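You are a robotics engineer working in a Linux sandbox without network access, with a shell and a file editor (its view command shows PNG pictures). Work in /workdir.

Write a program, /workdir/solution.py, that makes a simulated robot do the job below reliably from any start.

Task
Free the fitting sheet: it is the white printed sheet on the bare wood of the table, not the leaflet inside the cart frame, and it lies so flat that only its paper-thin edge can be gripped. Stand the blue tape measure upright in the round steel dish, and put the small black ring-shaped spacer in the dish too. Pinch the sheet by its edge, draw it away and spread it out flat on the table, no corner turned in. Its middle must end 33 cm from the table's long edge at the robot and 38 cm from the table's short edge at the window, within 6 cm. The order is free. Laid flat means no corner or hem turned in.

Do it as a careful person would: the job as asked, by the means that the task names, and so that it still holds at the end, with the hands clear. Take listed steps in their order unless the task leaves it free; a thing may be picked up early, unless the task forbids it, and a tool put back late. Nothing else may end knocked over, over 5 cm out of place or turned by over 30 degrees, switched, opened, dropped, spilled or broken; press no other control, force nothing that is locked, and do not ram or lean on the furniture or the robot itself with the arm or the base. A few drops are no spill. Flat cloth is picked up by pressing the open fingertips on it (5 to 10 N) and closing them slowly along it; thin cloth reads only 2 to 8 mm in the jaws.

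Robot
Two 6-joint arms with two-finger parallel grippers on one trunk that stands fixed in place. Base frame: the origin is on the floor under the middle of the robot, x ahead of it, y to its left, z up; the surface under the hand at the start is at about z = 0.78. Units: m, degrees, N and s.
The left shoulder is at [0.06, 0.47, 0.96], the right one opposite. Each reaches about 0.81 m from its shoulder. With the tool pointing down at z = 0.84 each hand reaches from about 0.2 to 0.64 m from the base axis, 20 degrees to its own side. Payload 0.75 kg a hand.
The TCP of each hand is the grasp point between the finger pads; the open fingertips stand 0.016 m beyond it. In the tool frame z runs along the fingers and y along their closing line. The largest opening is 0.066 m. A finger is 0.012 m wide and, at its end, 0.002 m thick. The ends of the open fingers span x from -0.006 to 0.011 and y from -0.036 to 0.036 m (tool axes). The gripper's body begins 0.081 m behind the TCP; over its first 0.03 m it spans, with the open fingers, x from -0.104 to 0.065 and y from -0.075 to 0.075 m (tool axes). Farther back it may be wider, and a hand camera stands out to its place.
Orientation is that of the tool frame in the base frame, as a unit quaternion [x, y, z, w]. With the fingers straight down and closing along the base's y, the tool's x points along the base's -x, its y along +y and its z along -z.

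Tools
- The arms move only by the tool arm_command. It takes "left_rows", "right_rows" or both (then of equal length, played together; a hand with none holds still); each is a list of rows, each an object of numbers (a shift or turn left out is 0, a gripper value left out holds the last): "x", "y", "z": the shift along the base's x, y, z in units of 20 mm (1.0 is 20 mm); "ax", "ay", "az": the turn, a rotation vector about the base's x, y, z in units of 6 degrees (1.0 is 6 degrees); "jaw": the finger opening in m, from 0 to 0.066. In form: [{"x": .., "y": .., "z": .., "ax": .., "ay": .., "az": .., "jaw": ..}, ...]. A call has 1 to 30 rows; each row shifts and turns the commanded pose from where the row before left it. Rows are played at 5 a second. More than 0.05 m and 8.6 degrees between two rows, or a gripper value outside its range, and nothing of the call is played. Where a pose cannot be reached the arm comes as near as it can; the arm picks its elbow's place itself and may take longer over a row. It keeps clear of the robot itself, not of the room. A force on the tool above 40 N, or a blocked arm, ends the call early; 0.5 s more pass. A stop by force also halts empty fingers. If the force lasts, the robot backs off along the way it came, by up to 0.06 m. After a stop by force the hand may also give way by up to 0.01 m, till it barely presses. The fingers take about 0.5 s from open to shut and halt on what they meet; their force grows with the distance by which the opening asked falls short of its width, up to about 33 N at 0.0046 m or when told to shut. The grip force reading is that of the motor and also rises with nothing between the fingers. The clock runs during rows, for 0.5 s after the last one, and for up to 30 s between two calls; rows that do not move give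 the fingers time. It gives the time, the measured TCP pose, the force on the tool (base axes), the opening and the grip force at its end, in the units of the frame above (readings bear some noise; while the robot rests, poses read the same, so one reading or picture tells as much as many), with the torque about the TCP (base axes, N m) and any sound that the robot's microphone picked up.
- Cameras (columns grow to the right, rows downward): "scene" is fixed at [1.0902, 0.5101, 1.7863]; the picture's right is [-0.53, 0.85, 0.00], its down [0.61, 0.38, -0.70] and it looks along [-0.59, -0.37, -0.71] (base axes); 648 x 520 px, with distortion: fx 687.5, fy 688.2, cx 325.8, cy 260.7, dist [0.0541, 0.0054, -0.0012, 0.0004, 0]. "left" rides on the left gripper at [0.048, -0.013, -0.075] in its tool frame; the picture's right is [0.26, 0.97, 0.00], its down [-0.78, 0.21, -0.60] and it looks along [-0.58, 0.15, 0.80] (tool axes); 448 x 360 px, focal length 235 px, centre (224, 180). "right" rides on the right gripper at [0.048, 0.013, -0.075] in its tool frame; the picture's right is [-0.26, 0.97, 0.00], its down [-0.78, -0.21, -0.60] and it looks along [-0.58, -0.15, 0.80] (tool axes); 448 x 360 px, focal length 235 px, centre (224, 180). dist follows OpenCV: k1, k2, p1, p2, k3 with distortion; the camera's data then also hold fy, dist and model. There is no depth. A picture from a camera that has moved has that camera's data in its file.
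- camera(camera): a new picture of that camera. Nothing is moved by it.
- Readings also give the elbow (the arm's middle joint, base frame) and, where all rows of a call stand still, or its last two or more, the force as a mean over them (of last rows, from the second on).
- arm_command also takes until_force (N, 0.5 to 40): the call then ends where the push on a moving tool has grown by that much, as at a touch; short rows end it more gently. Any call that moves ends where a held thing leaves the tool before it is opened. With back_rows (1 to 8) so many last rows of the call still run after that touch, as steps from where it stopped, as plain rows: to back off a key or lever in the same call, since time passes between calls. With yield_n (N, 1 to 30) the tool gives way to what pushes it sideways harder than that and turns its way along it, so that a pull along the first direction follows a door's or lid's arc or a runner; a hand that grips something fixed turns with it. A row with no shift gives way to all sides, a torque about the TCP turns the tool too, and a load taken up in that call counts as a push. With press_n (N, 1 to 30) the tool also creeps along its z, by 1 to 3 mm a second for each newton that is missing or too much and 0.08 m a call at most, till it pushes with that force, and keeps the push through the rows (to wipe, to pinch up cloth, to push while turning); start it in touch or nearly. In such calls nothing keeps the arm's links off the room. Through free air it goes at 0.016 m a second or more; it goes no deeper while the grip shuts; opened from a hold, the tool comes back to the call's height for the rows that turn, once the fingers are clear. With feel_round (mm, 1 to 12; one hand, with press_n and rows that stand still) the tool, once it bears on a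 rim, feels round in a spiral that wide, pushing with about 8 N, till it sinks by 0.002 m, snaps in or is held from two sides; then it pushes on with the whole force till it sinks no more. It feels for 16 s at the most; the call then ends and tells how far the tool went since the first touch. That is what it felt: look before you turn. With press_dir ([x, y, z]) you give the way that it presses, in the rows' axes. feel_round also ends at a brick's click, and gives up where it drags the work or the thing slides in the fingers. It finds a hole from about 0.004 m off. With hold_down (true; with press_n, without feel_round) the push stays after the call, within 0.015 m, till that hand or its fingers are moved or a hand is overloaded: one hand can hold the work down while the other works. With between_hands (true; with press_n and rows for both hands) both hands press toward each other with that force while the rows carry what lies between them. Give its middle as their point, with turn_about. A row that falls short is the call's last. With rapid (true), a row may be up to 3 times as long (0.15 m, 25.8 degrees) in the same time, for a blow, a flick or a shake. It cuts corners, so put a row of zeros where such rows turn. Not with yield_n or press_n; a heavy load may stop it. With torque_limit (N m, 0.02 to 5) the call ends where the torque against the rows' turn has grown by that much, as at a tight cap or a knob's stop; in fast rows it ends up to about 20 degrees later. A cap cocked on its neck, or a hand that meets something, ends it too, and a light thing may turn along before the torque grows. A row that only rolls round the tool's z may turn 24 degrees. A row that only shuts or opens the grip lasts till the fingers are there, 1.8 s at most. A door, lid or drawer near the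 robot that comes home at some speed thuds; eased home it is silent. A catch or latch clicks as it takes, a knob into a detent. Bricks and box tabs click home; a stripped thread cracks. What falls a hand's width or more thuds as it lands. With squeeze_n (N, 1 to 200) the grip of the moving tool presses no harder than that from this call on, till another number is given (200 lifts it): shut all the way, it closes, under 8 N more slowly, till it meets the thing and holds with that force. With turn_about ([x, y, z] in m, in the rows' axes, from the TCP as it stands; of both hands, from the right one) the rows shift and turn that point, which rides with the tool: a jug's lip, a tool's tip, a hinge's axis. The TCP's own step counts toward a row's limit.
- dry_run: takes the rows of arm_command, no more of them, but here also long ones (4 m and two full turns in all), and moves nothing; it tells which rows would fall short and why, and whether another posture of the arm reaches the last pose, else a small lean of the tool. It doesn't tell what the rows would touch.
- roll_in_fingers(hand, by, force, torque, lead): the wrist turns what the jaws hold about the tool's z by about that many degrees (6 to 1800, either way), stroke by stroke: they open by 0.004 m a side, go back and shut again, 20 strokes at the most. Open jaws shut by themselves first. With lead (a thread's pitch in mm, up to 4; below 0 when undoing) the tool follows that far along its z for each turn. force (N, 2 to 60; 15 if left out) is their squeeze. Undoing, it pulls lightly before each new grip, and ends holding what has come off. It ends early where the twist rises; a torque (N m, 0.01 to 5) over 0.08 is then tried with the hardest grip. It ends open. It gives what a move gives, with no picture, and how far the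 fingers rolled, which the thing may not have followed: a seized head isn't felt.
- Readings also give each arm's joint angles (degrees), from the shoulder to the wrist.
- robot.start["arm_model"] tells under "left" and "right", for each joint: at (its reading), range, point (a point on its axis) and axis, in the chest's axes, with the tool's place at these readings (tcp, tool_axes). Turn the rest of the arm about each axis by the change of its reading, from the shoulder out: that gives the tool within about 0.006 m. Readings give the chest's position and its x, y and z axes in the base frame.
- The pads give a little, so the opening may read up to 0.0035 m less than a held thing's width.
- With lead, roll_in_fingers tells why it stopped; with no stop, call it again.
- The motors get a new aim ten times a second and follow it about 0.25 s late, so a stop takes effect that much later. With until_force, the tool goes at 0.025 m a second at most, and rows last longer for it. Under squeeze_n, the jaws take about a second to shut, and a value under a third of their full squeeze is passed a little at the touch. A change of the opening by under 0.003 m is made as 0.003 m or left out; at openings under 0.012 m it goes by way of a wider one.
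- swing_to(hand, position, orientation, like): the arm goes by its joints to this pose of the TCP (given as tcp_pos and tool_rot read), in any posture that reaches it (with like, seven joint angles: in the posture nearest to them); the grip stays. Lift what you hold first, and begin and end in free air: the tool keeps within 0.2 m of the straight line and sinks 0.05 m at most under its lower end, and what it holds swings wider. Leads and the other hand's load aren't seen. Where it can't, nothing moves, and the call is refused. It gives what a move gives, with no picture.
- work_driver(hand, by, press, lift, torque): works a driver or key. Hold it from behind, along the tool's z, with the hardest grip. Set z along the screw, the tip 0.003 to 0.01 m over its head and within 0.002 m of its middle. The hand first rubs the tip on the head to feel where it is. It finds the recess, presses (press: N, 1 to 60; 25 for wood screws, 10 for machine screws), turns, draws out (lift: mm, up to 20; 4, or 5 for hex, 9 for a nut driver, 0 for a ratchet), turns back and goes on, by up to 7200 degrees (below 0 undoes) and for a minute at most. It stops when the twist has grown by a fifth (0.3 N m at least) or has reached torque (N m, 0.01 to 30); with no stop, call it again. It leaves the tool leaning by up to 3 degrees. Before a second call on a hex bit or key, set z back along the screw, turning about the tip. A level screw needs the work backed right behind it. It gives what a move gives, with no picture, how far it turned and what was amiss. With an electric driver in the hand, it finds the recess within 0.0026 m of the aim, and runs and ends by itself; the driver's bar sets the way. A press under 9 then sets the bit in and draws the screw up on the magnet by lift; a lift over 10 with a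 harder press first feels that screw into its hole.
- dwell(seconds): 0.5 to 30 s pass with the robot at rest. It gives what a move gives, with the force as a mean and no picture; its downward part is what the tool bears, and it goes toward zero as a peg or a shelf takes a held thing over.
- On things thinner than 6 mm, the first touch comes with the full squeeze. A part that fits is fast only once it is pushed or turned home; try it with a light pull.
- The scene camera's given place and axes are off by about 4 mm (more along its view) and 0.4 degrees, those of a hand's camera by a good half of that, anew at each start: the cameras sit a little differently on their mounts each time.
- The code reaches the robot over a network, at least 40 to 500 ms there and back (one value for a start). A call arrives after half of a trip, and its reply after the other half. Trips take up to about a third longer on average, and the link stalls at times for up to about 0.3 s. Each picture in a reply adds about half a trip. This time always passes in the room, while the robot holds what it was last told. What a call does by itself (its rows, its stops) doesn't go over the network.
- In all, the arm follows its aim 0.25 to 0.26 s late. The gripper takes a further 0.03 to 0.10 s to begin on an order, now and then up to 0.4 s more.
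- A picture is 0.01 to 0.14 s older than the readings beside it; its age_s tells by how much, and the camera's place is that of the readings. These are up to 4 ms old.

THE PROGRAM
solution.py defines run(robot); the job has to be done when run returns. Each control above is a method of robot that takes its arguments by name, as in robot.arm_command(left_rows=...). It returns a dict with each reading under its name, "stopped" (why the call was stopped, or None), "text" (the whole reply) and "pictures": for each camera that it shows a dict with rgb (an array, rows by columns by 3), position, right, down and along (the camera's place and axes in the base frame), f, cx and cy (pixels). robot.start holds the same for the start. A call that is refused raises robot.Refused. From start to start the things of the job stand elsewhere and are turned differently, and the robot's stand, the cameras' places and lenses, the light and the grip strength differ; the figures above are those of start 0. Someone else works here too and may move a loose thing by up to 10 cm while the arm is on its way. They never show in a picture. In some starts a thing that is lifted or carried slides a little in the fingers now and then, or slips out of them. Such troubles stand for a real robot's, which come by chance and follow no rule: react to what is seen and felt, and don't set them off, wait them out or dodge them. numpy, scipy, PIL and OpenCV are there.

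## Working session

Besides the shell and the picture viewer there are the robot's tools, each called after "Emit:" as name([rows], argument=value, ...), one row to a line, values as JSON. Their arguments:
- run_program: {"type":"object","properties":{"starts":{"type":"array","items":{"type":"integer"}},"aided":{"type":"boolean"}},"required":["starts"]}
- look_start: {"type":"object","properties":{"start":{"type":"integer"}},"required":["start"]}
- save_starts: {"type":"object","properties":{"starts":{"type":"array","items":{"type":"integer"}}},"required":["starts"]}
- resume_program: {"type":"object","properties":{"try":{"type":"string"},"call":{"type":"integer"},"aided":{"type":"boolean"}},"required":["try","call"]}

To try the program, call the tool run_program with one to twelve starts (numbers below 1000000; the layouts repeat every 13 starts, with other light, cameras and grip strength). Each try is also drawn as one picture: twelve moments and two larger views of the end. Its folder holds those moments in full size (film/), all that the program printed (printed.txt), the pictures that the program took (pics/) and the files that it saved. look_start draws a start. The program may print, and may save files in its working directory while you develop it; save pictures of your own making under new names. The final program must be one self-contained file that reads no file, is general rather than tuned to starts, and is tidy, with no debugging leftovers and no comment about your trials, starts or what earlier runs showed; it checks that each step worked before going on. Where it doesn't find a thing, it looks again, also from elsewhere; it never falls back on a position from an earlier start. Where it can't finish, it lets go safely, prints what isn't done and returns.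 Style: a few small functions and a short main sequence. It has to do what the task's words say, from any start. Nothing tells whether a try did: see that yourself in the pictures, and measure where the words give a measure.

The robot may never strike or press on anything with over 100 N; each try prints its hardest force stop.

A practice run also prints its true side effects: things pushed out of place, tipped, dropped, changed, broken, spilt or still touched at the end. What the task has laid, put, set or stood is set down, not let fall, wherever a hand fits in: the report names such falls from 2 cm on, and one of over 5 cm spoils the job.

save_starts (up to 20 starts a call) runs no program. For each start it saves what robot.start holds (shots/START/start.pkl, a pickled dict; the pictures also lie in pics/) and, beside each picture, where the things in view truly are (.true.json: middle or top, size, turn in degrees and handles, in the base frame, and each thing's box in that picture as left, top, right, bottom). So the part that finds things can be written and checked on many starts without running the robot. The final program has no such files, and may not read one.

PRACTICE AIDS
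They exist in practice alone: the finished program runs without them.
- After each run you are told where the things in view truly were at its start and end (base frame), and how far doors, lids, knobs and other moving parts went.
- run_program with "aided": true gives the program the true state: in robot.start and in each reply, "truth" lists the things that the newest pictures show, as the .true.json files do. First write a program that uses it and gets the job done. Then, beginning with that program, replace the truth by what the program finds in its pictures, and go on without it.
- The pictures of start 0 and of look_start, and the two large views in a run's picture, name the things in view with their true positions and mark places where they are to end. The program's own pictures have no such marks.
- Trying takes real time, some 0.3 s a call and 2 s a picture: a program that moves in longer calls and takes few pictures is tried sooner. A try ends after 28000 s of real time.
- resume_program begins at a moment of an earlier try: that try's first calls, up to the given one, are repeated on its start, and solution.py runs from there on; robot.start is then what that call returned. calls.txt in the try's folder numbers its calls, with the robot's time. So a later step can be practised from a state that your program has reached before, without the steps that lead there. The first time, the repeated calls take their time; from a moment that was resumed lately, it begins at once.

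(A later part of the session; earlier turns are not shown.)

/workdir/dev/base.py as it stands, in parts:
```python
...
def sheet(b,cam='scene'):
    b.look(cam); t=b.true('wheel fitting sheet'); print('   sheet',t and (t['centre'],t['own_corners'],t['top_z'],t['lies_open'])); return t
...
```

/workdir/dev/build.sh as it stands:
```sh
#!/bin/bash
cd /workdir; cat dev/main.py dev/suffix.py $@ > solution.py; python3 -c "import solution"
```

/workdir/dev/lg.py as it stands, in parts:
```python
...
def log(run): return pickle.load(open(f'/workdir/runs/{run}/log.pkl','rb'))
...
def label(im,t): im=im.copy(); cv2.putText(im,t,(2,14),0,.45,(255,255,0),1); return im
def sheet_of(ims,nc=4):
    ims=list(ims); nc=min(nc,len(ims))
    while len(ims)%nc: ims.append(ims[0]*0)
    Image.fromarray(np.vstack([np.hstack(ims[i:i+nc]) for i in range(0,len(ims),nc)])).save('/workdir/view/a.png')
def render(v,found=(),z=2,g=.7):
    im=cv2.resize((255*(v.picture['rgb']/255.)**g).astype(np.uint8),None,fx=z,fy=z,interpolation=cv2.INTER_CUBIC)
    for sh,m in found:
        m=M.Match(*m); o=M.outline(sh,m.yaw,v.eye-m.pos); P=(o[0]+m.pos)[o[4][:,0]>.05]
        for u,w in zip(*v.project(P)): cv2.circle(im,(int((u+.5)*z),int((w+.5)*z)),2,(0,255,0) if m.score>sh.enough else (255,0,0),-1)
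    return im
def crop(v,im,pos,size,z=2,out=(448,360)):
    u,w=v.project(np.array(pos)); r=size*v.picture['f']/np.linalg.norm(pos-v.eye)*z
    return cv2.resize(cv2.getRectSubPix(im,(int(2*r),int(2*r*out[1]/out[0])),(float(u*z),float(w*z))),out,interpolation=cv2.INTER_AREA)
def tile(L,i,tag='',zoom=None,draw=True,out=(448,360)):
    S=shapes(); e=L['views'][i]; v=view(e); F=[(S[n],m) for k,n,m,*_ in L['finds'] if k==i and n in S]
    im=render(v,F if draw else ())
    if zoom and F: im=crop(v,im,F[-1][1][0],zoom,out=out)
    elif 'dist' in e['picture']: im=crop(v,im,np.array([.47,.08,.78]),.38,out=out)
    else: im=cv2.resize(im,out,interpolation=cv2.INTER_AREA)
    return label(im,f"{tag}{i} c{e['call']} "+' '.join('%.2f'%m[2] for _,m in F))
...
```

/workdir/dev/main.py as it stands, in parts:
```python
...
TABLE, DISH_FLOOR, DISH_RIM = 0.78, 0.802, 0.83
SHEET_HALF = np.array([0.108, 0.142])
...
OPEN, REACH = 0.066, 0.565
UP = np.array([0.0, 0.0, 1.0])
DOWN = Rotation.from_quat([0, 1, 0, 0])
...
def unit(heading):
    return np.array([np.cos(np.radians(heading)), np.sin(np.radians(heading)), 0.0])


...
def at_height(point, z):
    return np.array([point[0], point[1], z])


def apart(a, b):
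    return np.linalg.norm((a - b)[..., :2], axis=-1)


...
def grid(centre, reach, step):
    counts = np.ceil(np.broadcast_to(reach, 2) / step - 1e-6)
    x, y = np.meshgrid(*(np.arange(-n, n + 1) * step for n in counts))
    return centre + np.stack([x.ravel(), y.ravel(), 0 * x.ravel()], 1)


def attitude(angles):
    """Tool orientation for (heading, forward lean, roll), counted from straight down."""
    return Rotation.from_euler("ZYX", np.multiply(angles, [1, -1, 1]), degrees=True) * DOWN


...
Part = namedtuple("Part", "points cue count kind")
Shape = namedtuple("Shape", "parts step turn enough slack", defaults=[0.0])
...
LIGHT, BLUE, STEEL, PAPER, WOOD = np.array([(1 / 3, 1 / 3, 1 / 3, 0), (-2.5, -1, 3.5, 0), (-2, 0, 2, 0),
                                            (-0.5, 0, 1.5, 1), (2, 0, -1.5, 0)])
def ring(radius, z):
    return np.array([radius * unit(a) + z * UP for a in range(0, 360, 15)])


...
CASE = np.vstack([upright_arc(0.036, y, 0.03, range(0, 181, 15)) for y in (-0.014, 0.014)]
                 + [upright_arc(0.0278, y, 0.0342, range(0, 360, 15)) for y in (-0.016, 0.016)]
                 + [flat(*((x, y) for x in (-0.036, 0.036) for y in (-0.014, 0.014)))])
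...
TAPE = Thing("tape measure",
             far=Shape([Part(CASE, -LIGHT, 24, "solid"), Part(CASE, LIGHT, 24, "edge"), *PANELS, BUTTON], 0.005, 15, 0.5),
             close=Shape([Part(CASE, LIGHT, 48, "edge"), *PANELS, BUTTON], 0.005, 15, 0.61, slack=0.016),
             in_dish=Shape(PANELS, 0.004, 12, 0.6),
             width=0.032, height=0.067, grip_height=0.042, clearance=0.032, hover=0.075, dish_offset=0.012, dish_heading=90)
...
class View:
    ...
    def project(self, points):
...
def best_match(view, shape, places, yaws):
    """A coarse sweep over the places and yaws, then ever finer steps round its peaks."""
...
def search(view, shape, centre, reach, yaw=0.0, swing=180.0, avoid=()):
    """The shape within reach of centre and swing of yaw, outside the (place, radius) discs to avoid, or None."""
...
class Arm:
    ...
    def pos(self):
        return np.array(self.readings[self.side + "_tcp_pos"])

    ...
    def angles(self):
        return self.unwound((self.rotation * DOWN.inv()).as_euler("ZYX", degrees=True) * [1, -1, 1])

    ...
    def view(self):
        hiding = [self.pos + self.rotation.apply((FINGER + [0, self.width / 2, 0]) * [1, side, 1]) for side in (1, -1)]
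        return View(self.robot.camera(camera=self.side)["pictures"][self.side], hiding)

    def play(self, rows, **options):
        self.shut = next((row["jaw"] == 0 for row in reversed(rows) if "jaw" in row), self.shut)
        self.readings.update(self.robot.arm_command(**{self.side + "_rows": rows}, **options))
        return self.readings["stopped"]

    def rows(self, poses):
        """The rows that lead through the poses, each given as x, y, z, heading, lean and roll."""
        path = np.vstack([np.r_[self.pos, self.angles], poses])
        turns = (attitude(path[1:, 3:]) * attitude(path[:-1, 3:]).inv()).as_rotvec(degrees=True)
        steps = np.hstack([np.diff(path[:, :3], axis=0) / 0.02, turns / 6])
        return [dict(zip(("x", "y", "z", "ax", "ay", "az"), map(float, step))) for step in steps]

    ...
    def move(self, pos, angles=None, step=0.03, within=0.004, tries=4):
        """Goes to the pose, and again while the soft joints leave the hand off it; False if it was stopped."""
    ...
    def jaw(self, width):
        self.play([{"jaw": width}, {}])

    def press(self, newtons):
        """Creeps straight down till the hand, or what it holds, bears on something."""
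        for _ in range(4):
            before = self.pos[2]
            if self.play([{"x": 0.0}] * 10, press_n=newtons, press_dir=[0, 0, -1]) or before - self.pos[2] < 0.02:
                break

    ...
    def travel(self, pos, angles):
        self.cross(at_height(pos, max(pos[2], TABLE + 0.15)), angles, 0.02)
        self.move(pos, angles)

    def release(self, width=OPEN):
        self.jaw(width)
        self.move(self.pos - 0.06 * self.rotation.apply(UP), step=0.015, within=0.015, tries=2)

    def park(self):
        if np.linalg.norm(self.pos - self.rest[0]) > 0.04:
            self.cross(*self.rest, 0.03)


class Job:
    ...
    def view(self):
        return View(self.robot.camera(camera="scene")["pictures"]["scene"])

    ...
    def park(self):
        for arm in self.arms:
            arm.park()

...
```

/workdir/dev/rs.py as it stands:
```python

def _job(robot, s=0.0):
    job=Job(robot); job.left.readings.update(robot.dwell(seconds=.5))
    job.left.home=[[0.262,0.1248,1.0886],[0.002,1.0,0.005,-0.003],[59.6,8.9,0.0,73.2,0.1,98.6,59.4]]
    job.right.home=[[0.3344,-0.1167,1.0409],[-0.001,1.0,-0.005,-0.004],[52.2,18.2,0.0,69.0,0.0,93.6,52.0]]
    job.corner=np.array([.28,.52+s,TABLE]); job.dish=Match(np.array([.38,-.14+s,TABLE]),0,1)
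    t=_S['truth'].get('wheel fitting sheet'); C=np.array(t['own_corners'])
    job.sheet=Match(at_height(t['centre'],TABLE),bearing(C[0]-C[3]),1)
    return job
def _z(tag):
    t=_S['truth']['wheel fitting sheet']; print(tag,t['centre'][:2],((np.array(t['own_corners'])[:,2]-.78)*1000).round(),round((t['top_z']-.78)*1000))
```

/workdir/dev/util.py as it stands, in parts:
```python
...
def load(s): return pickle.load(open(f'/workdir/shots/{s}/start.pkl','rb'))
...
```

```bash
cd /workdir && sed -n '30,62p' runs/077_start1001/events.txt | cut -c1-230; grep STOP runs/077_start1001/events.txt | cut -c1-260; python3 - <<'E'
import sys; sys.path.insert(0,'/workdir/dev')
from lg import *
from main import Rotation
hd=lambda c,s='left':np.round((Rotation.from_quat(c['rd'][s+'_tool_rot'])*M.DOWN.inv()).as_euler('ZYX',degrees=True))
L=log('077_start1001'); last=None
for c in L['calls'][55:]:
    t=c['truth']['tape measure']; k=(t['centre'],t['yaw'],t['tilt'])
    if k!=last and c['n']<300: print(c['n'],[b for b in c['by'] if b not in('play','glide','move','g')][:2],np.round(c['rd']['left_tcp_pos'],3),hd(c),k,c['rd']['left_contact_force'])
    last=k
E
```

```text
46 52 <stow True
46 52 >stow tape measure
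46 52 >drift_at_dish tape measure
50 57 see 15 DISH_CLOSE [0.381, -0.139, 0.775] 0 0.53 
51 57 see 16 DISH [0.382, -0.143] 0 0.78 
51 57 <drift_at_dish [-0.001, 0.004, 0.0]
53 60 see 17 DISH [0.382, -0.142] 0 0.78 
54 60 see 18 SHEET [0.416, 0.133] 4 0.9 
55 60 see 19 tape measure [0.445, 0.096] -142 0.76 
55 60 >hover left tape measure
60 69 see 20 tape measure@close [0.441, 0.087, 0.787] 42 0.75 
60 69 <hover True [0.409, 0.068, 0.89] 0.066
60 69 >grasp left tape measure
63 72 see 21 tape measure@close [0.441, 0.087, 0.786] 45 0.77 
66 78 see 22 tape measure@close [0.434, 0.067, 0.774] 45 0.42 NO
69 82 <grasp False [0.44, 0.088, 0.825] 0.0
74 88 see 23 DISH [0.382, -0.142] 0 0.78 
75 88 see 24 SHEET [0.436, 0.134] -13 0.87 
76 88 see 25 tape measure [0.441, 0.03] 83 0.62 
76 88 >hover right tape measure
83 98 see 26 tape measure@close [0.439, 0.018, 0.765] 94 0.58 NO
83 98 <hover None [0.432, -0.03, 0.882] 0.066
83 98 see 25 tape measure [0.441, 0.03] 83 0.62 
83 98 >hover right tape measure
89 107 see 27 tape measure@close [0.439, 0.016, 0.767] 96 0.57 NO
89 107 <hover None [0.433, -0.028, 0.889] 0.066
96 115 see 28 tape measure [0.446, 0.022] 111 0.53 
96 115 >hover left tape measure
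101 122 see 29 tape measure@close [0.448, 0.016, 0.764] 98 0.59 NO
101 122 <hover None [0.43, 0.064, 0.892] 0.066
101 122 see 28 tape measure [0.44, 0.314] 36 0.61 
101 122 >hover left tape measure
108 136 see 30 tape measure@close [0.424, 0.309, 0.785] 47 0.62 
302 382 STOP stopped in row 4 (left hand): the force on the tool passed its limit at 40 N (the readings are from after the stop); the commanded pose is now the mea [0.4461, -0.0091, 0.8338] [3.1, -2.5, 1.1] [0.1, 0.16, 0.05]
415 530 STOP stopped in row 4 (left hand): the force on the tool passed its limit at 40 N (the readings are from after the stop); the commanded pose is now the mea [0.4513, 0.2866, 0.8013] [0.9, -0.1, 1.3] [-0.49, -0.09, -0.05]
644 860 STOP stopped in row 1 (left hand): the force on the tool passed its limit at 47 N (the readings are from after the stop); the commanded pose is now the mea [0.3547, 0.0223, 0.8309] [-7.5, 12.3, -0.6] [-0.28, -0.33, -0.03]
659 886 STOP stopped in row 1 (left hand): the force on the tool passed its limit at 41 N (the readings are from after the stop); the commanded pose is now the mea [0.4096, 0.0813, 0.83] [-3.8, 4.1, -1.5] [-0.31, -0.19, 0.0]
56 ['jaw', 'hover'] [0.16  0.19  1.051] [-70.   1.  -1.] ([0.447, 0.099, 0.814], -138.0, 1) [0.0, -2.2, -0.2]
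64 ['grasp'] [0.447 0.094 0.849] [-133.  -20.   -2.] ([0.463, 0.059, 0.817], 163.0, 20) [-21.4, 14.6, -0.2]
65 ['grasp'] [0.448 0.095 0.84 ] [-135.  -20.   -1.] ([0.463, 0.056, 0.817], 163.0, 25) [14.8, -10.5, -0.8]
66 ['view', 'grasp'] [0.448 0.095 0.84 ] [-135.  -20.   -1.] ([0.463, 0.056, 0.817], 163.0, 26) [14.8, -10.5, -0.8]
67 ['grasp'] [0.446 0.092 0.829] [-135.  -20.    0.] ([0.459, 0.044, 0.815], 162.0, 44) [16.7, -11.6, -1.7]
68 ['grasp'] [0.441 0.089 0.826] [-135.  -20.   -0.] ([0.452, 0.026, 0.796], 162.0, 90) [16.0, -12.1, -1.5]
```

```bash
cd /workdir && python3 - <<'E'
import sys; sys.path.insert(0,'/workdir/dev')
from lg import *
from main import Rotation
hd=lambda c,s='left':np.round((Rotation.from_quat(c['rd'][s+'_tool_rot'])*M.DOWN.inv()).as_euler('ZYX',degrees=True))
L=log('077_start1001'); last=None
for c in L['calls'][55:70]:
    t=c['truth']['tape measure']; k=(t['centre'],t['yaw'],t['tilt']); rows=c['rows'].get('left_rows',[])
    print(c['n'],'%.1f'%c['rd']['time'],[b for b in c['by'] if b not in('play','glide','move','g')][:1],len(rows),np.round(c['rd']['left_tcp_pos'],3),hd(c),k,np.round(c['rd']['left_joint angles']))
sheet_of([tile(L,i) for i in (20,21,22,25,26,27,29,30)],4)
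E
```

```text
56 63.2 ['jaw'] 2 [0.16  0.19  1.051] [-70.   1.  -1.] ([0.447, 0.099, 0.814], -138.0, 1) [ 70. -11.   0. 104.   1.  88.  -0.]
57 67.1 ['cross'] 16 [0.406 0.068 0.928] [ 37. -21.   1.] ([0.447, 0.099, 0.814], -138.0, 1) [ 57.  39.   0.  59. -21.  85.  96.]
58 68.1 ['travel'] 2 [0.41  0.066 0.898] [ 38. -20.  -0.] ([0.447, 0.099, 0.814], -138.0, 1) [ 56.  41.   0.  61. -21.  80.  98.]
59 68.9 ['travel'] 1 [0.409 0.068 0.89 ] [ 38. -20.   0.] ([0.447, 0.099, 0.814], -138.0, 1) [ 56.  41.   0.  62. -21.  79.  99.]
60 68.9 ['view'] 0 [0.409 0.068 0.89 ] [ 38. -20.   0.] ([0.447, 0.099, 0.814], -138.0, 1) [ 56.  41.   0.  62. -21.  79.  99.]
61 70.8 ['grasp'] 3 [0.424 0.076 0.877] [ 42. -20.   0.] ([0.447, 0.099, 0.814], -138.0, 1) [ 54.  43.   0.  61. -20.  79. 100.]
62 71.6 ['grasp'] 1 [0.426 0.074 0.877] [ 42. -20.  -0.] ([0.447, 0.099, 0.814], -138.0, 1) [ 54.  44.   0.  59. -20.  80. 101.]
63 71.6 ['view'] 0 [0.426 0.074 0.877] [ 42. -20.  -0.] ([0.447, 0.099, 0.814], -138.0, 1) [ 54.  44.   0.  59. -20.  80. 101.]
64 77.7 ['grasp'] 26 [0.447 0.094 0.849] [-133.  -20.   -2.] ([0.463, 0.059, 0.817], 163.0, 20) [  37.   48.    0.   58.   20.   80. -101.]
65 78.5 ['grasp'] 1 [0.448 0.095 0.84 ] [-135.  -20.   -1.] ([0.463, 0.056, 0.817], 163.0, 25) [  37.   48.    0.   60.   20.   78. -104.]
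66 78.5 ['view'] 0 [0.448 0.095 0.84 ] [-135.  -20.   -1.] ([0.463, 0.056, 0.817], 163.0, 26) [  37.   48.    0.   60.   20.   78. -104.]
67 79.7 ['grasp'] 2 [0.446 0.092 0.829] [-135.  -20.    0.] ([0.459, 0.044, 0.815], 162.0, 44) [  37.   48.    0.   62.   20.   74. -104.]
68 80.5 ['grasp'] 1 [0.441 0.089 0.826] [-135.  -20.   -0.] ([0.452, 0.026, 0.796], 162.0, 90) [  38.   48.    0.   62.   20.   74. -104.]
69 82.0 ['jaw'] 2 [0.44  0.088 0.825] [-135.  -20.   -0.] ([0.452, 0.026, 0.796], 162.0, 90) [  38.   48.    0.   63.   21.   73. -104.]
70 83.3 ['jaw'] 2 [0.44  0.088 0.825] [-135.  -20.   -0.] ([0.452, 0.026, 0.796], 162.0, 90) [  38.   48.    0.   63.   21.   73. -104.]
```

View /workdir/view/a.png

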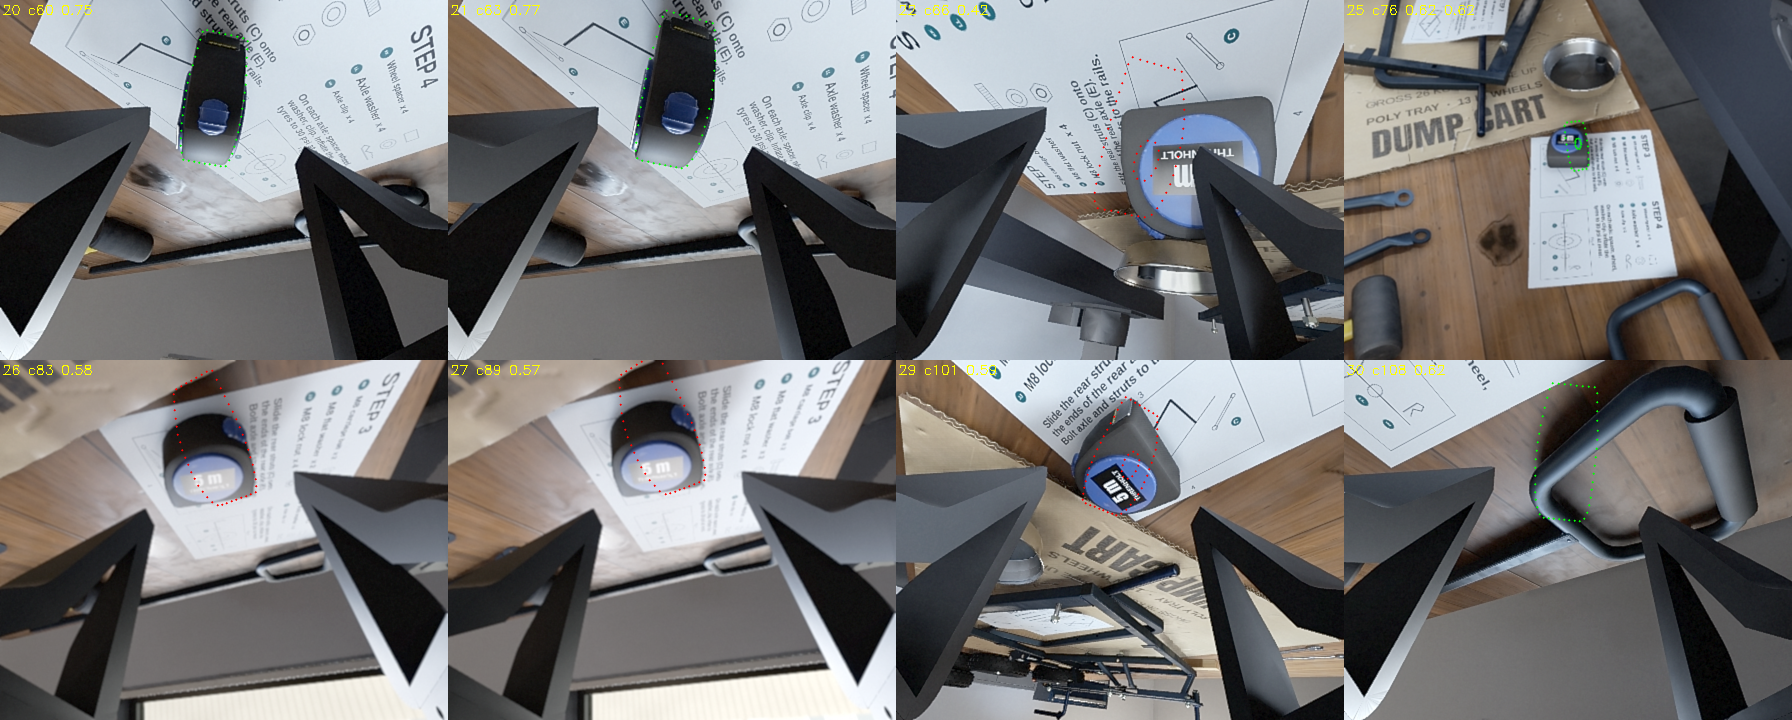

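```bash
cd /workdir && python3 - <<'E'
import pickle
s=pickle.load(open('shots/0/start.pkl','rb'))
m=s['arm_model']['left']
for j in (m['joints'] if 'joints' in m else m): print(j if not isinstance(j,str) else (j,m[j]))
E
cat > dev/t31.py <<'E'
import sys,pickle; sys.path.insert(0,'/workdir/dev')
from lg import *
from main import *
ON_SIDE=np.array([(0.03-z,x,y+0.016) for x,y,z in CASE])
FACE=ring(0.0278,0.032)-[0.004,0,0]
LY=Shape([Part(ON_SIDE,LIGHT,48,'edge'),Part(FACE,BLUE,32,'solid')],0.005,15,0.6,0.016)
ims=[]
for r,lo,hi in (('077_start1001',70,140),('069_start111',308,400),('077_start1008',1,140)):
    L=log(r); n=0; seen=None
    for i,e in enumerate(L['views']):
        if not lo<e['call']<hi or seen==e['call']-1: seen=e['call']; continue
        seen=e['call']; t=e['truth']['tape measure']; v=view(e); c=at_height(t['centre'],TABLE)
        u,w=v.project(c)
        if not(20<u<v.free.shape[1]-20 and 20<w<v.free.shape[0]-20): continue
        sh=LY._replace(slack=0) if 'dist' in e['picture'] else LY
        m=best_match(v,sh,grid(c,.05,.005),np.arange(-180,180,15.)); up=best_match(v,TAPE.far if 'dist' in e['picture'] else TAPE.close,grid(c,.05,.005),np.arange(-180,180,15.))
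        print(r,i,'S' if 'dist' in e['picture'] else 'H','tilt',t['tilt'],'yaw',t['yaw'],'lying %.2f'%m.score,((m.pos-c)*1000).round(),round(m.yaw),'upright %.2f'%up.score)
        n+=1
        if n<=4: ims.append(label(crop(v,render(v,[(sh,m)]),m.pos,.09),'%d %.2f'%(i,m.score)))
        if n>=8: break
sheet_of(ims,4)
E
python3 dev/t31.py
```

```text
('at', [59.64, 8.9, 0.0, 73.2, 0.07, 98.63, 59.42])
('range', [[-175.0, 175.0], [-104.0, 70.0], [0.0, 0.0], [2.0, 178.0], [-175.0, 175.0], [-105.0, 126.0], [-175.0, 175.0]])
('point', [[0.06, 0.47, -0.048], [0.06, 0.47, 0.0], [0.06, 0.47, 0.0], [0.1132, 0.3792, 0.2872], [0.2133, 0.2083, 0.3147], [0.2634, 0.1228, 0.3284], [0.2626, 0.1239, 0.2237]])
('axis', [[0.0, 0.0, -1.0], [0.8628, 0.5055, 0.0], [0.0, 0.0, 0.0], [0.8628, 0.5055, 0.0], [-0.5007, 0.8546, -0.1375], [0.8629, 0.5053, -0.0012], [0.0074, -0.0104, 0.9999]])
('slides', [False, False, False, False, False, False, False])
('tcp', [0.262, 0.1249, 0.1287])
('tool_axes', [[-1.0, 0.0031, 0.0067], [0.0032, 0.9999, 0.0103], [-0.0066, 0.0104, -0.9999]])
077_start1001 23 S tilt 90 yaw 162.0 lying 0.82 [ 3. -1.  0.] 74 upright 0.62
077_start1001 26 H tilt 90 yaw 162.0 lying 0.73 [ 3.  7. -4.] 76 upright 0.58
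077_start1001 27 H tilt 90 yaw 162.0 lying 0.75 [ 3.  7. -5.] 76 upright 0.57
077_start1001 28 H tilt 90 yaw 162.0 lying 0.72 [  6. -11.   3.] 73 upright 0.67
077_start1001 29 H tilt 90 yaw 162.0 lying 0.81 [ 0. -4.  6.] 71 upright 0.58
077_start1001 32 H tilt 90 yaw 162.0 lying 0.66 [ 12. -14. -15.] 70 upright 0.57
077_start1001 33 H tilt 90 yaw 162.0 lying 0.76 [-4. -7.  8.] 70 upright 0.65
077_start1001 34 H tilt 90 yaw 162.0 lying 0.79 [-2. -6.  8.] 72 upright 0.57
069_start111 68 S tilt 90 yaw -99.0 lying 0.68 [1. 3. 0.] -16 upright 0.50
069_start111 71 H tilt 90 yaw -99.0 lying 0.62 [  4. -15. -10.] -8 upright 0.58
069_start111 72 H tilt 90 yaw -99.0 lying 0.39 [50. 38. -4.] 14 upright 0.55
069_start111 73 H tilt 90 yaw -99.0 lying 0.00 [-59. -59.   0.] -194 upright 0.00
069_start111 74 H tilt 90 yaw -99.0 lying 0.23 [-41.  53.   6.] -141 upright 0.33
069_start111 79 S tilt 90 yaw -99.0 lying 0.68 [0. 3. 0.] -9 upright 0.50
069_start111 83 H tilt 90 yaw -99.0 lying 0.55 [49. 50. -1.] 18 upright 0.62
069_start111 85 H tilt 90 yaw -99.0 lying 0.29 [-39.  39. -15.] 12 upright 0.32
077_start1008 0 S tilt 1 yaw 43.0 lying 0.71 [-13.   9.   0.] -42 upright 0.74
077_start1008 6 S tilt 1 yaw 43.0 lying 0.71 [-13.  10.   0.] -42 upright 0.74
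077_start1008 13 S tilt 1 yaw 43.0 lying 0.71 [-13.  10.   0.] -41 upright 0.74
077_start1008 17 H tilt 1 yaw 43.0 lying 0.42 [-59.  13.   7.] -122 upright 0.85
077_start1008 18 H tilt 1 yaw 43.0 lying 0.50 [-19.  49.   4.] -166 upright 0.84
077_start1008 19 H tilt 1 yaw 43.0 lying 0.56 [-17.  70.  -6.] -172 upright 0.79
077_start1008 20 S tilt 1 yaw 43.0 lying 0.70 [-13.   9.   0.] -43 upright 0.74
077_start1008 22 H tilt 1 yaw 43.0 lying 0.64 [-22. -22.  -8.] -185 upright 0.83
```

View /workdir/view/a.png

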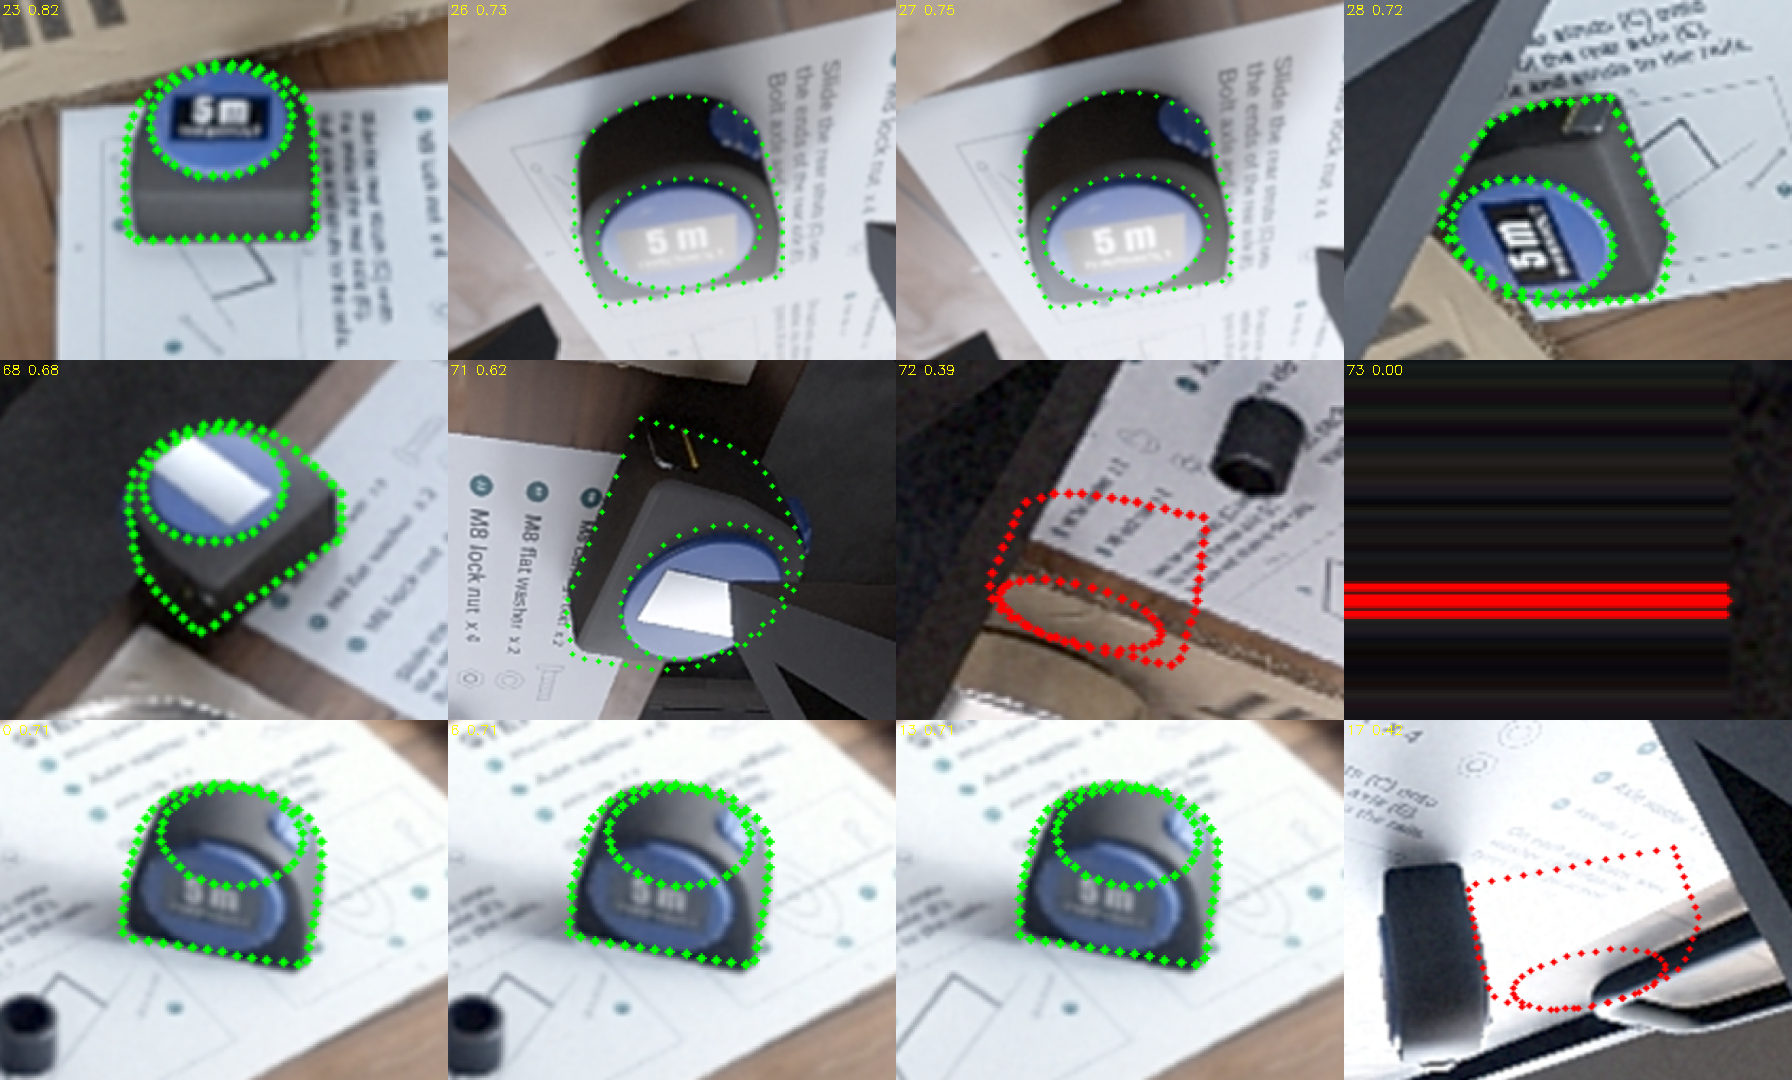

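```bash
cd /workdir/dev && cat > r2.py <<'E'
ON_SIDE=np.array([(0.03-z,x,y+0.016) for x,y,z in CASE])
LY=Shape([Part(ON_SIDE,LIGHT,48,'edge'),Part(ring(0.0278,0.032)-[0.004,0,0],BLUE,32,'solid')],0.005,15,0.6,0.016)
def _t(tag,arm):
    t=_S['truth']['tape measure']; print(tag,t['centre'],t['yaw'],t['tilt'],t['foot_top_z'],'tcp',arm.pos.round(3),arm.angles.round(),arm.width)
def _test(robot):
    job=_job(robot,0); job.park(); arm=job.right; lean=30
    m=search(job.view(),LY._replace(slack=0),job.sheet.pos,SHEET_HALF+.05)
    def pose(m,X,Z):
        a=(m.yaw,lean,0); return m.pos+unit(m.yaw)*X+UP*Z-attitude(a).apply([-0.003,0,0.017]),a
    arm.jaw(OPEN)
    arm.travel(*pose(m,-.04,.07)); m=search(arm.view(),LY,m.pos,.03,m.yaw,30); 
    arm.move(*pose(m,-.03,.04),within=.003); m=search(arm.view(),LY,m.pos,.01,m.yaw,0) or m
    arm.move(*pose(m,-.026,.012),step=.01,within=.002); _t('down',arm)
    arm.move(*pose(m,-.008,.012),step=.005,within=.003,tries=2); _t('in',arm); arm.view()
    arm.jaw(0.0); _t('shut',arm); arm.view()
    for k in range(3):
        arm.move(arm.pos+UP*.02,step=.005,tries=2); _t('lift',arm)
    arm.view(); job.view()
    arm.move(arm.pos+[-.05,0,0],(m.yaw,0,0),step=.01); _t('lean0',arm); arm.view()
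    arm.press(3); _t('press',arm); arm.release(); _t('free',arm); job.view()
E
./build.sh dev/rs.py dev/r2.py
```

```text
(no output)
```

Emit:
resume_program(try="077_start1001", call=74, aided=true)

```text
start 1001: the program ran to its end; ended at 127 s after 33 calls; force stops 0; side effects: tape measure tipped; picture: runs/078_start1001/film.png
truly, at the start (base frame, m): tape measure middle [0.447, 0.099, 0.814], turned -138.0 degrees; parts dish top [0.38, -0.14, 0.802], turned 90.0 degrees; wheel spacer middle [0.373, 0.06, 0.791], turned -141.0 degrees; wheel fitting sheet middle [0.415, 0.135, 0.78], its own corners [[0.533, 0.001, 0.78], [0.513, 0.284, 0.78], [0.297, 0.269, 0.78], [0.317, -0.014, 0.78]], 100% lying open; assembly table right end top [0.61, 0.14, 0.78], turned 90.0 degrees; steel parts dish middle [0.38, -0.14, 0.809], turned 90.0 degrees; lock nut middle [0.513, -0.218, 0.849], turned 90.0 degrees
truly, at the end (base frame, m): tape measure middle [0.469, 0.063, 0.796], turned -157.0 degrees; wheel spacer middle [0.34, -0.142, 0.813], turned 158.0 degrees; wheel fitting sheet middle [0.43, 0.144, 0.78], its own corners [[0.515, -0.013, 0.78], [0.558, 0.267, 0.78], [0.345, 0.3, 0.78], [0.301, 0.02, 0.78]], 100% lying open; assembly table right end top [0.61, 0.14, 0.78], turned 90.0 degrees; steel parts dish middle [0.38, -0.14, 0.809], turned 90.0 degrees; lock nut middle [0.513, -0.218, 0.849], turned 90.0 degrees
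down [0.454, 0.027, 0.796] 162.0 90 [0.78, 0.812] tcp [ 0.447 -0.002  0.8  ] [77. 30. -0.] 0.066
in [0.456, 0.039, 0.796] 167.0 90 [0.78, 0.812] tcp [0.451 0.016 0.798] [77. 30.  0.] 0.066
shut [0.469, 0.064, 0.796] -156.0 90 [0.78, 0.812] tcp [0.45  0.016 0.798] [77. 30.  0.] 0.0
lift [0.468, 0.062, 0.796] -158.0 90 [0.78, 0.812] tcp [0.449 0.015 0.811] [77. 29.  1.] 0.0
lift [0.468, 0.062, 0.796] -158.0 90 [0.78, 0.812] tcp [0.45  0.016 0.831] [77. 29.  1.] 0.0
lift [0.468, 0.062, 0.796] -158.0 90 [0.78, 0.812] tcp [0.451 0.017 0.852] [77. 29.  1.] 0.0
lean0 [0.468, 0.062, 0.796] -158.0 90 [0.78, 0.812] tcp [0.402 0.018 0.855] [77.  0. -0.] 0.0
press [0.468, 0.062, 0.796] -158.0 90 [0.78, 0.812] tcp [0.402 0.018 0.795] [77.  1. -1.] 0.0
free [0.469, 0.063, 0.796] -157.0 90 [0.78, 0.812] tcp [0.402 0.019 0.851] [77. -0. -0.] 0.066
 stops 0
```

```bash
cd /workdir && python3 dev/lg.py 078_start1001:1,2,3,4
```

```text
(no output)
```

View /workdir/view/a.png

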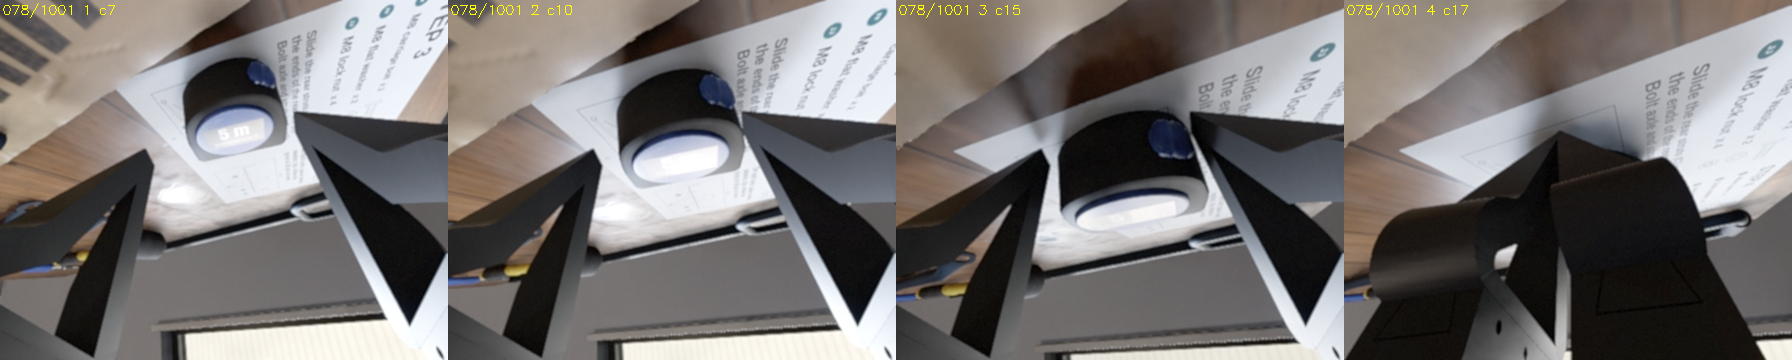

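```bash
cd /workdir/dev && python3 - <<'E'
s=open('r2.py').read()
s=s.replace("a=(m.yaw,lean,0); return m.pos+unit(m.yaw)*X","a=(m.yaw-20,lean,0); return m.pos+unit(m.yaw-20)*X")
s=s.replace("arm.jaw(0.0); _t('shut',arm)","arm.play([{'jaw':0.0},{},{}],squeeze_n=12); _t('shut',arm)")
s=s.replace("(m.yaw,0,0),step","(m.yaw-20,0,0),step")
open('r2.py','w').write(s)
E
./build.sh dev/rs.py dev/r2.py
```

```text
(no output)
```

Emit:
resume_program(try="077_start1001", call=74, aided=true)

```text
start 1001: the program ran to its end; ended at 131 s after 34 calls; force stops 0; side effects: tape measure tipped; picture: runs/079_start1001/film.png
truly, at the start (base frame, m): tape measure middle [0.447, 0.099, 0.814], turned -138.0 degrees; parts dish top [0.38, -0.14, 0.802], turned 90.0 degrees; wheel spacer middle [0.373, 0.06, 0.791], turned -141.0 degrees; wheel fitting sheet middle [0.415, 0.135, 0.78], its own corners [[0.533, 0.001, 0.78], [0.513, 0.284, 0.78], [0.297, 0.269, 0.78], [0.317, -0.014, 0.78]], 100% lying open; assembly table right end top [0.61, 0.14, 0.78], turned 90.0 degrees; steel parts dish middle [0.38, -0.14, 0.809], turned 90.0 degrees; lock nut middle [0.513, -0.218, 0.849], turned 90.0 degrees
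truly, at the end (base frame, m): tape measure middle [0.468, 0.041, 0.796], turned 160.0 degrees; parts dish top [0.38, -0.14, 0.802], turned 90.0 degrees; wheel spacer middle [0.34, -0.142, 0.813], turned 158.0 degrees; wheel fitting sheet middle [0.435, 0.136, 0.78], its own corners [[0.522, -0.02, 0.78], [0.562, 0.262, 0.78], [0.348, 0.292, 0.78], [0.309, 0.011, 0.78]], 100% lying open; assembly table right end top [0.61, 0.14, 0.78], turned 90.0 degrees; steel parts dish middle [0.38, -0.14, 0.809], turned 90.0 degrees; lock nut middle [0.513, -0.218, 0.849], turned 90.0 degrees
down [0.452, 0.026, 0.796] 162.0 90 [0.78, 0.812] tcp [0.434 0.005 0.8  ] [52. 30.  0.] 0.066
in [0.46, 0.033, 0.796] 159.0 90 [0.78, 0.812] tcp [0.446 0.018 0.799] [52. 30.  0.] 0.066
shut [0.46, 0.033, 0.796] 159.0 90 [0.78, 0.812] tcp [0.446 0.018 0.799] [52. 30.  0.] 0.0657
lift [0.462, 0.036, 0.804] 155.0 78 [0.78, 0.828] tcp [0.446 0.017 0.81 ] [52. 29.  0.] 0.062
lift [0.466, 0.04, 0.796] 157.0 90 [0.78, 0.812] tcp [0.447 0.019 0.834] [53. 30.  0.] 0.032
lift [0.466, 0.04, 0.796] 157.0 90 [0.78, 0.812] tcp [0.447 0.019 0.854] [52. 30.  0.] 0.0
lean0 [0.466, 0.04, 0.796] 157.0 90 [0.78, 0.812] tcp [0.397 0.018 0.85 ] [52. -0. -0.] 0.0
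press [0.466, 0.041, 0.796] 157.0 90 [0.78, 0.812] tcp [0.397 0.019 0.795] [52.  0.  0.] 0.0
free [0.468, 0.041, 0.796] 160.0 90 [0.78, 0.812] tcp [0.397 0.02  0.853] [52. -0. -0.] 0.0657
 stops 1
```

```bash
cd /workdir/dev && python3 - <<'E'
s=open('r2.py').read()
i=s.index("    arm.play([{'jaw':0.0}")
s=s[:i]+'''    h=m.yaw-20
    arc=[np.r_[arm.pos+unit(m.yaw)*(0.045-0.048*np.cos(np.radians(20+t)))+UP*(0.048*np.sin(np.radians(20+t))-0.016+t*0.00008),h,lean-t/3,0] for t in np.arange(15,91,15)]
    print(arm.play([{'jaw':0.0}]+arm.rows(np.array(arc)))); _t('arc',arm); arm.view(); job.view()
    arm.release(); _t('free',arm); job.view()
'''
open('r2.py','w').write(s)
E
./build.sh dev/rs.py dev/r2.py
```

```text
(no output)
```

Emit:
resume_program(try="077_start1001", call=74, aided=true)

```text
start 1001: the program ran to its end; ended at 109 s after 20 calls; force stops 0; side effects: tape measure tipped; picture: runs/080_start1001/film.png
truly, at the start (base frame, m): tape measure middle [0.447, 0.099, 0.814], turned -138.0 degrees; parts dish top [0.38, -0.14, 0.802], turned 90.0 degrees; wheel spacer middle [0.373, 0.06, 0.791], turned -141.0 degrees; wheel fitting sheet middle [0.415, 0.135, 0.78], its own corners [[0.533, 0.001, 0.78], [0.513, 0.284, 0.78], [0.297, 0.269, 0.78], [0.317, -0.014, 0.78]], 100% lying open; assembly table right end top [0.61, 0.14, 0.78], turned 90.0 degrees; steel parts dish middle [0.38, -0.14, 0.809], turned 90.0 degrees; lock nut middle [0.513, -0.218, 0.849], turned 90.0 degrees
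truly, at the end (base frame, m): tape measure middle [0.492, 0.07, 0.796], turned 180.0 degrees; parts dish top [0.38, -0.14, 0.802], turned 90.0 degrees; wheel spacer middle [0.34, -0.142, 0.813], turned 158.0 degrees; wheel fitting sheet middle [0.454, 0.153, 0.78], its own corners [[0.511, -0.016, 0.78], [0.602, 0.253, 0.78], [0.397, 0.322, 0.78], [0.306, 0.053, 0.78]], 100% lying open; assembly table right end top [0.61, 0.14, 0.78], turned 90.0 degrees; steel parts dish middle [0.38, -0.14, 0.809], turned 90.0 degrees; lock nut middle [0.513, -0.218, 0.849], turned 90.0 degrees; left rear strut middle [0.824, 0.119, 0.785], turned 123.0 degrees; right rear strut middle [0.845, 0.034, 0.785], turned -122.0 degrees; tow handle middle [0.762, 0.4, 0.793], turned 90.0 degrees; rubber mallet middle [0.9, 0.245, 0.809], turned -177.0 degrees
down [0.452, 0.026, 0.796] 162.0 90 [0.78, 0.812] tcp [0.436 0.006 0.799] [51. 30. -0.] 0.066
in [0.463, 0.039, 0.796] 162.0 90 [0.78, 0.812] tcp [0.448 0.021 0.799] [51. 30. -0.] 0.066
None
arc [0.492, 0.07, 0.796] 180.0 90 [0.78, 0.812] tcp [0.458 0.046 0.827] [51. 14.  0.] 0.0
free [0.492, 0.07, 0.796] 180.0 90 [0.78, 0.812] tcp [0.448 0.034 0.879] [51. 13. -0.] 0.066
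 stops 0
```

```bash
cd /workdir && cat > dev/t32.py <<'E'
import sys,os,collections; sys.path.insert(0,'/workdir/dev')
from lg import *
T=collections.defaultdict(list)
for r in sys.argv[1:]:
    L=log(r)
    if len(L['calls'])<100: continue
    for k,n,m,*_ in L['finds']:
        e=L['views'][k]; nm={'tape':'tape measure','spac':'wheel spacer'}.get(n[:4])
        if not nm or nm not in e['truth']: continue
        t=e['truth'][nm]; ok=M.apart(np.array(t['centre']),m[0])<.035 and t['tilt']<20
        T[n,e['by'],'S' if 'dist' in e['picture'] else 'H',bool(ok)].append(m[2])
    last={}
    for c in L['calls']:
        for nm,t in c['truth'].items():
            if not t: continue
            p=np.array(t['centre'])
            if nm in last and M.apart(p,last[nm])>.015 and min(M.apart(p,np.array(c['rd'].get(s+'_tcp_pos',[9,9,9])))+max(0,c['rd'].get(s+'_tcp_pos',[9,9,9])[2]-.9)*3 for s in('left','right'))>(.1 if 'sheet' not in nm else .25): print('moved',r,c['n'],nm,last[nm],p,c['by'][1:4])
            last[nm]=p
for k in sorted(T): v=np.sort(T[k]); print(k,len(v),(v[:5] if k[3] else v[-5:]).round(2))
E
python3 dev/t32.py $(ls runs | grep -E '^07')
```

```text
moved 077_start1001 582 tape measure [0.481 0.011 0.796] [0.461 0.05  0.796] ['slide_sheet', 'g', 'bring_to_edge']
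moved 077_start1001 629 tape measure [0.457 0.046 0.797] [0.375 0.068 0.797] ['slide_sheet', 'g', 'bring_to_edge']
moved 077_start1001 684 wheel fitting sheet [0.26  0.161 0.771] [0.093 0.273 0.078] ['glide', 'move', 'rise']
moved 077_start1001 685 wheel fitting sheet [0.093 0.273 0.078] [0.087 0.256 0.041] ['glide', 'move', 'cross']
('spacer', 'look_around', 'H', False) 8 [0.67 0.67 0.69 0.69 0.69]
('spacer', 'look_around', 'S', False) 2 [0.62 0.68]
('spacer', 'look_around', 'S', True) 76 [0.78 0.78 0.78 0.83 0.83]
('spacer@close', 'grasp', 'H', True) 80 [0.72 0.73 0.77 0.78 0.79]
('spacer@close', 'hover', 'H', False) 6 [0.47 0.47 0.47 0.49 0.52]
('spacer@close', 'hover', 'H', True) 53 [0.74 0.75 0.79 0.8  0.8 ]
('spacer@dish', 'seen_in_dish', 'H', False) 5 [0.59 0.61 0.65 0.65 0.65]
('spacer@dish', 'seen_in_dish', 'H', True) 45 [0.64 0.7  0.71 0.74 0.75]
('tape measure', 'look_around', 'H', False) 28 [0.58 0.6  0.6  0.61 0.62]
('tape measure', 'look_around', 'H', True) 1 [0.73]
('tape measure', 'look_around', 'S', False) 10 [0.6  0.61 0.61 0.62 0.62]
('tape measure', 'look_around', 'S', True) 105 [0.58 0.58 0.58 0.58 0.58]
('tape measure@close', 'grasp', 'H', False) 9 [0.63 0.64 0.65 0.66 0.66]
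('tape measure@close', 'grasp', 'H', True) 103 [0.69 0.7  0.71 0.71 0.71]
('tape measure@close', 'hover', 'H', False) 55 [0.64 0.64 0.65 0.65 0.65]
('tape measure@close', 'hover', 'H', True) 92 [0.68 0.69 0.7  0.7  0.71]
('tape measure@dish', 'seen_in_dish', 'H', False) 2 [0.38 0.41]
('tape measure@dish', 'seen_in_dish', 'H', True) 46 [0.67 0.68 0.72 0.72 0.73]
```

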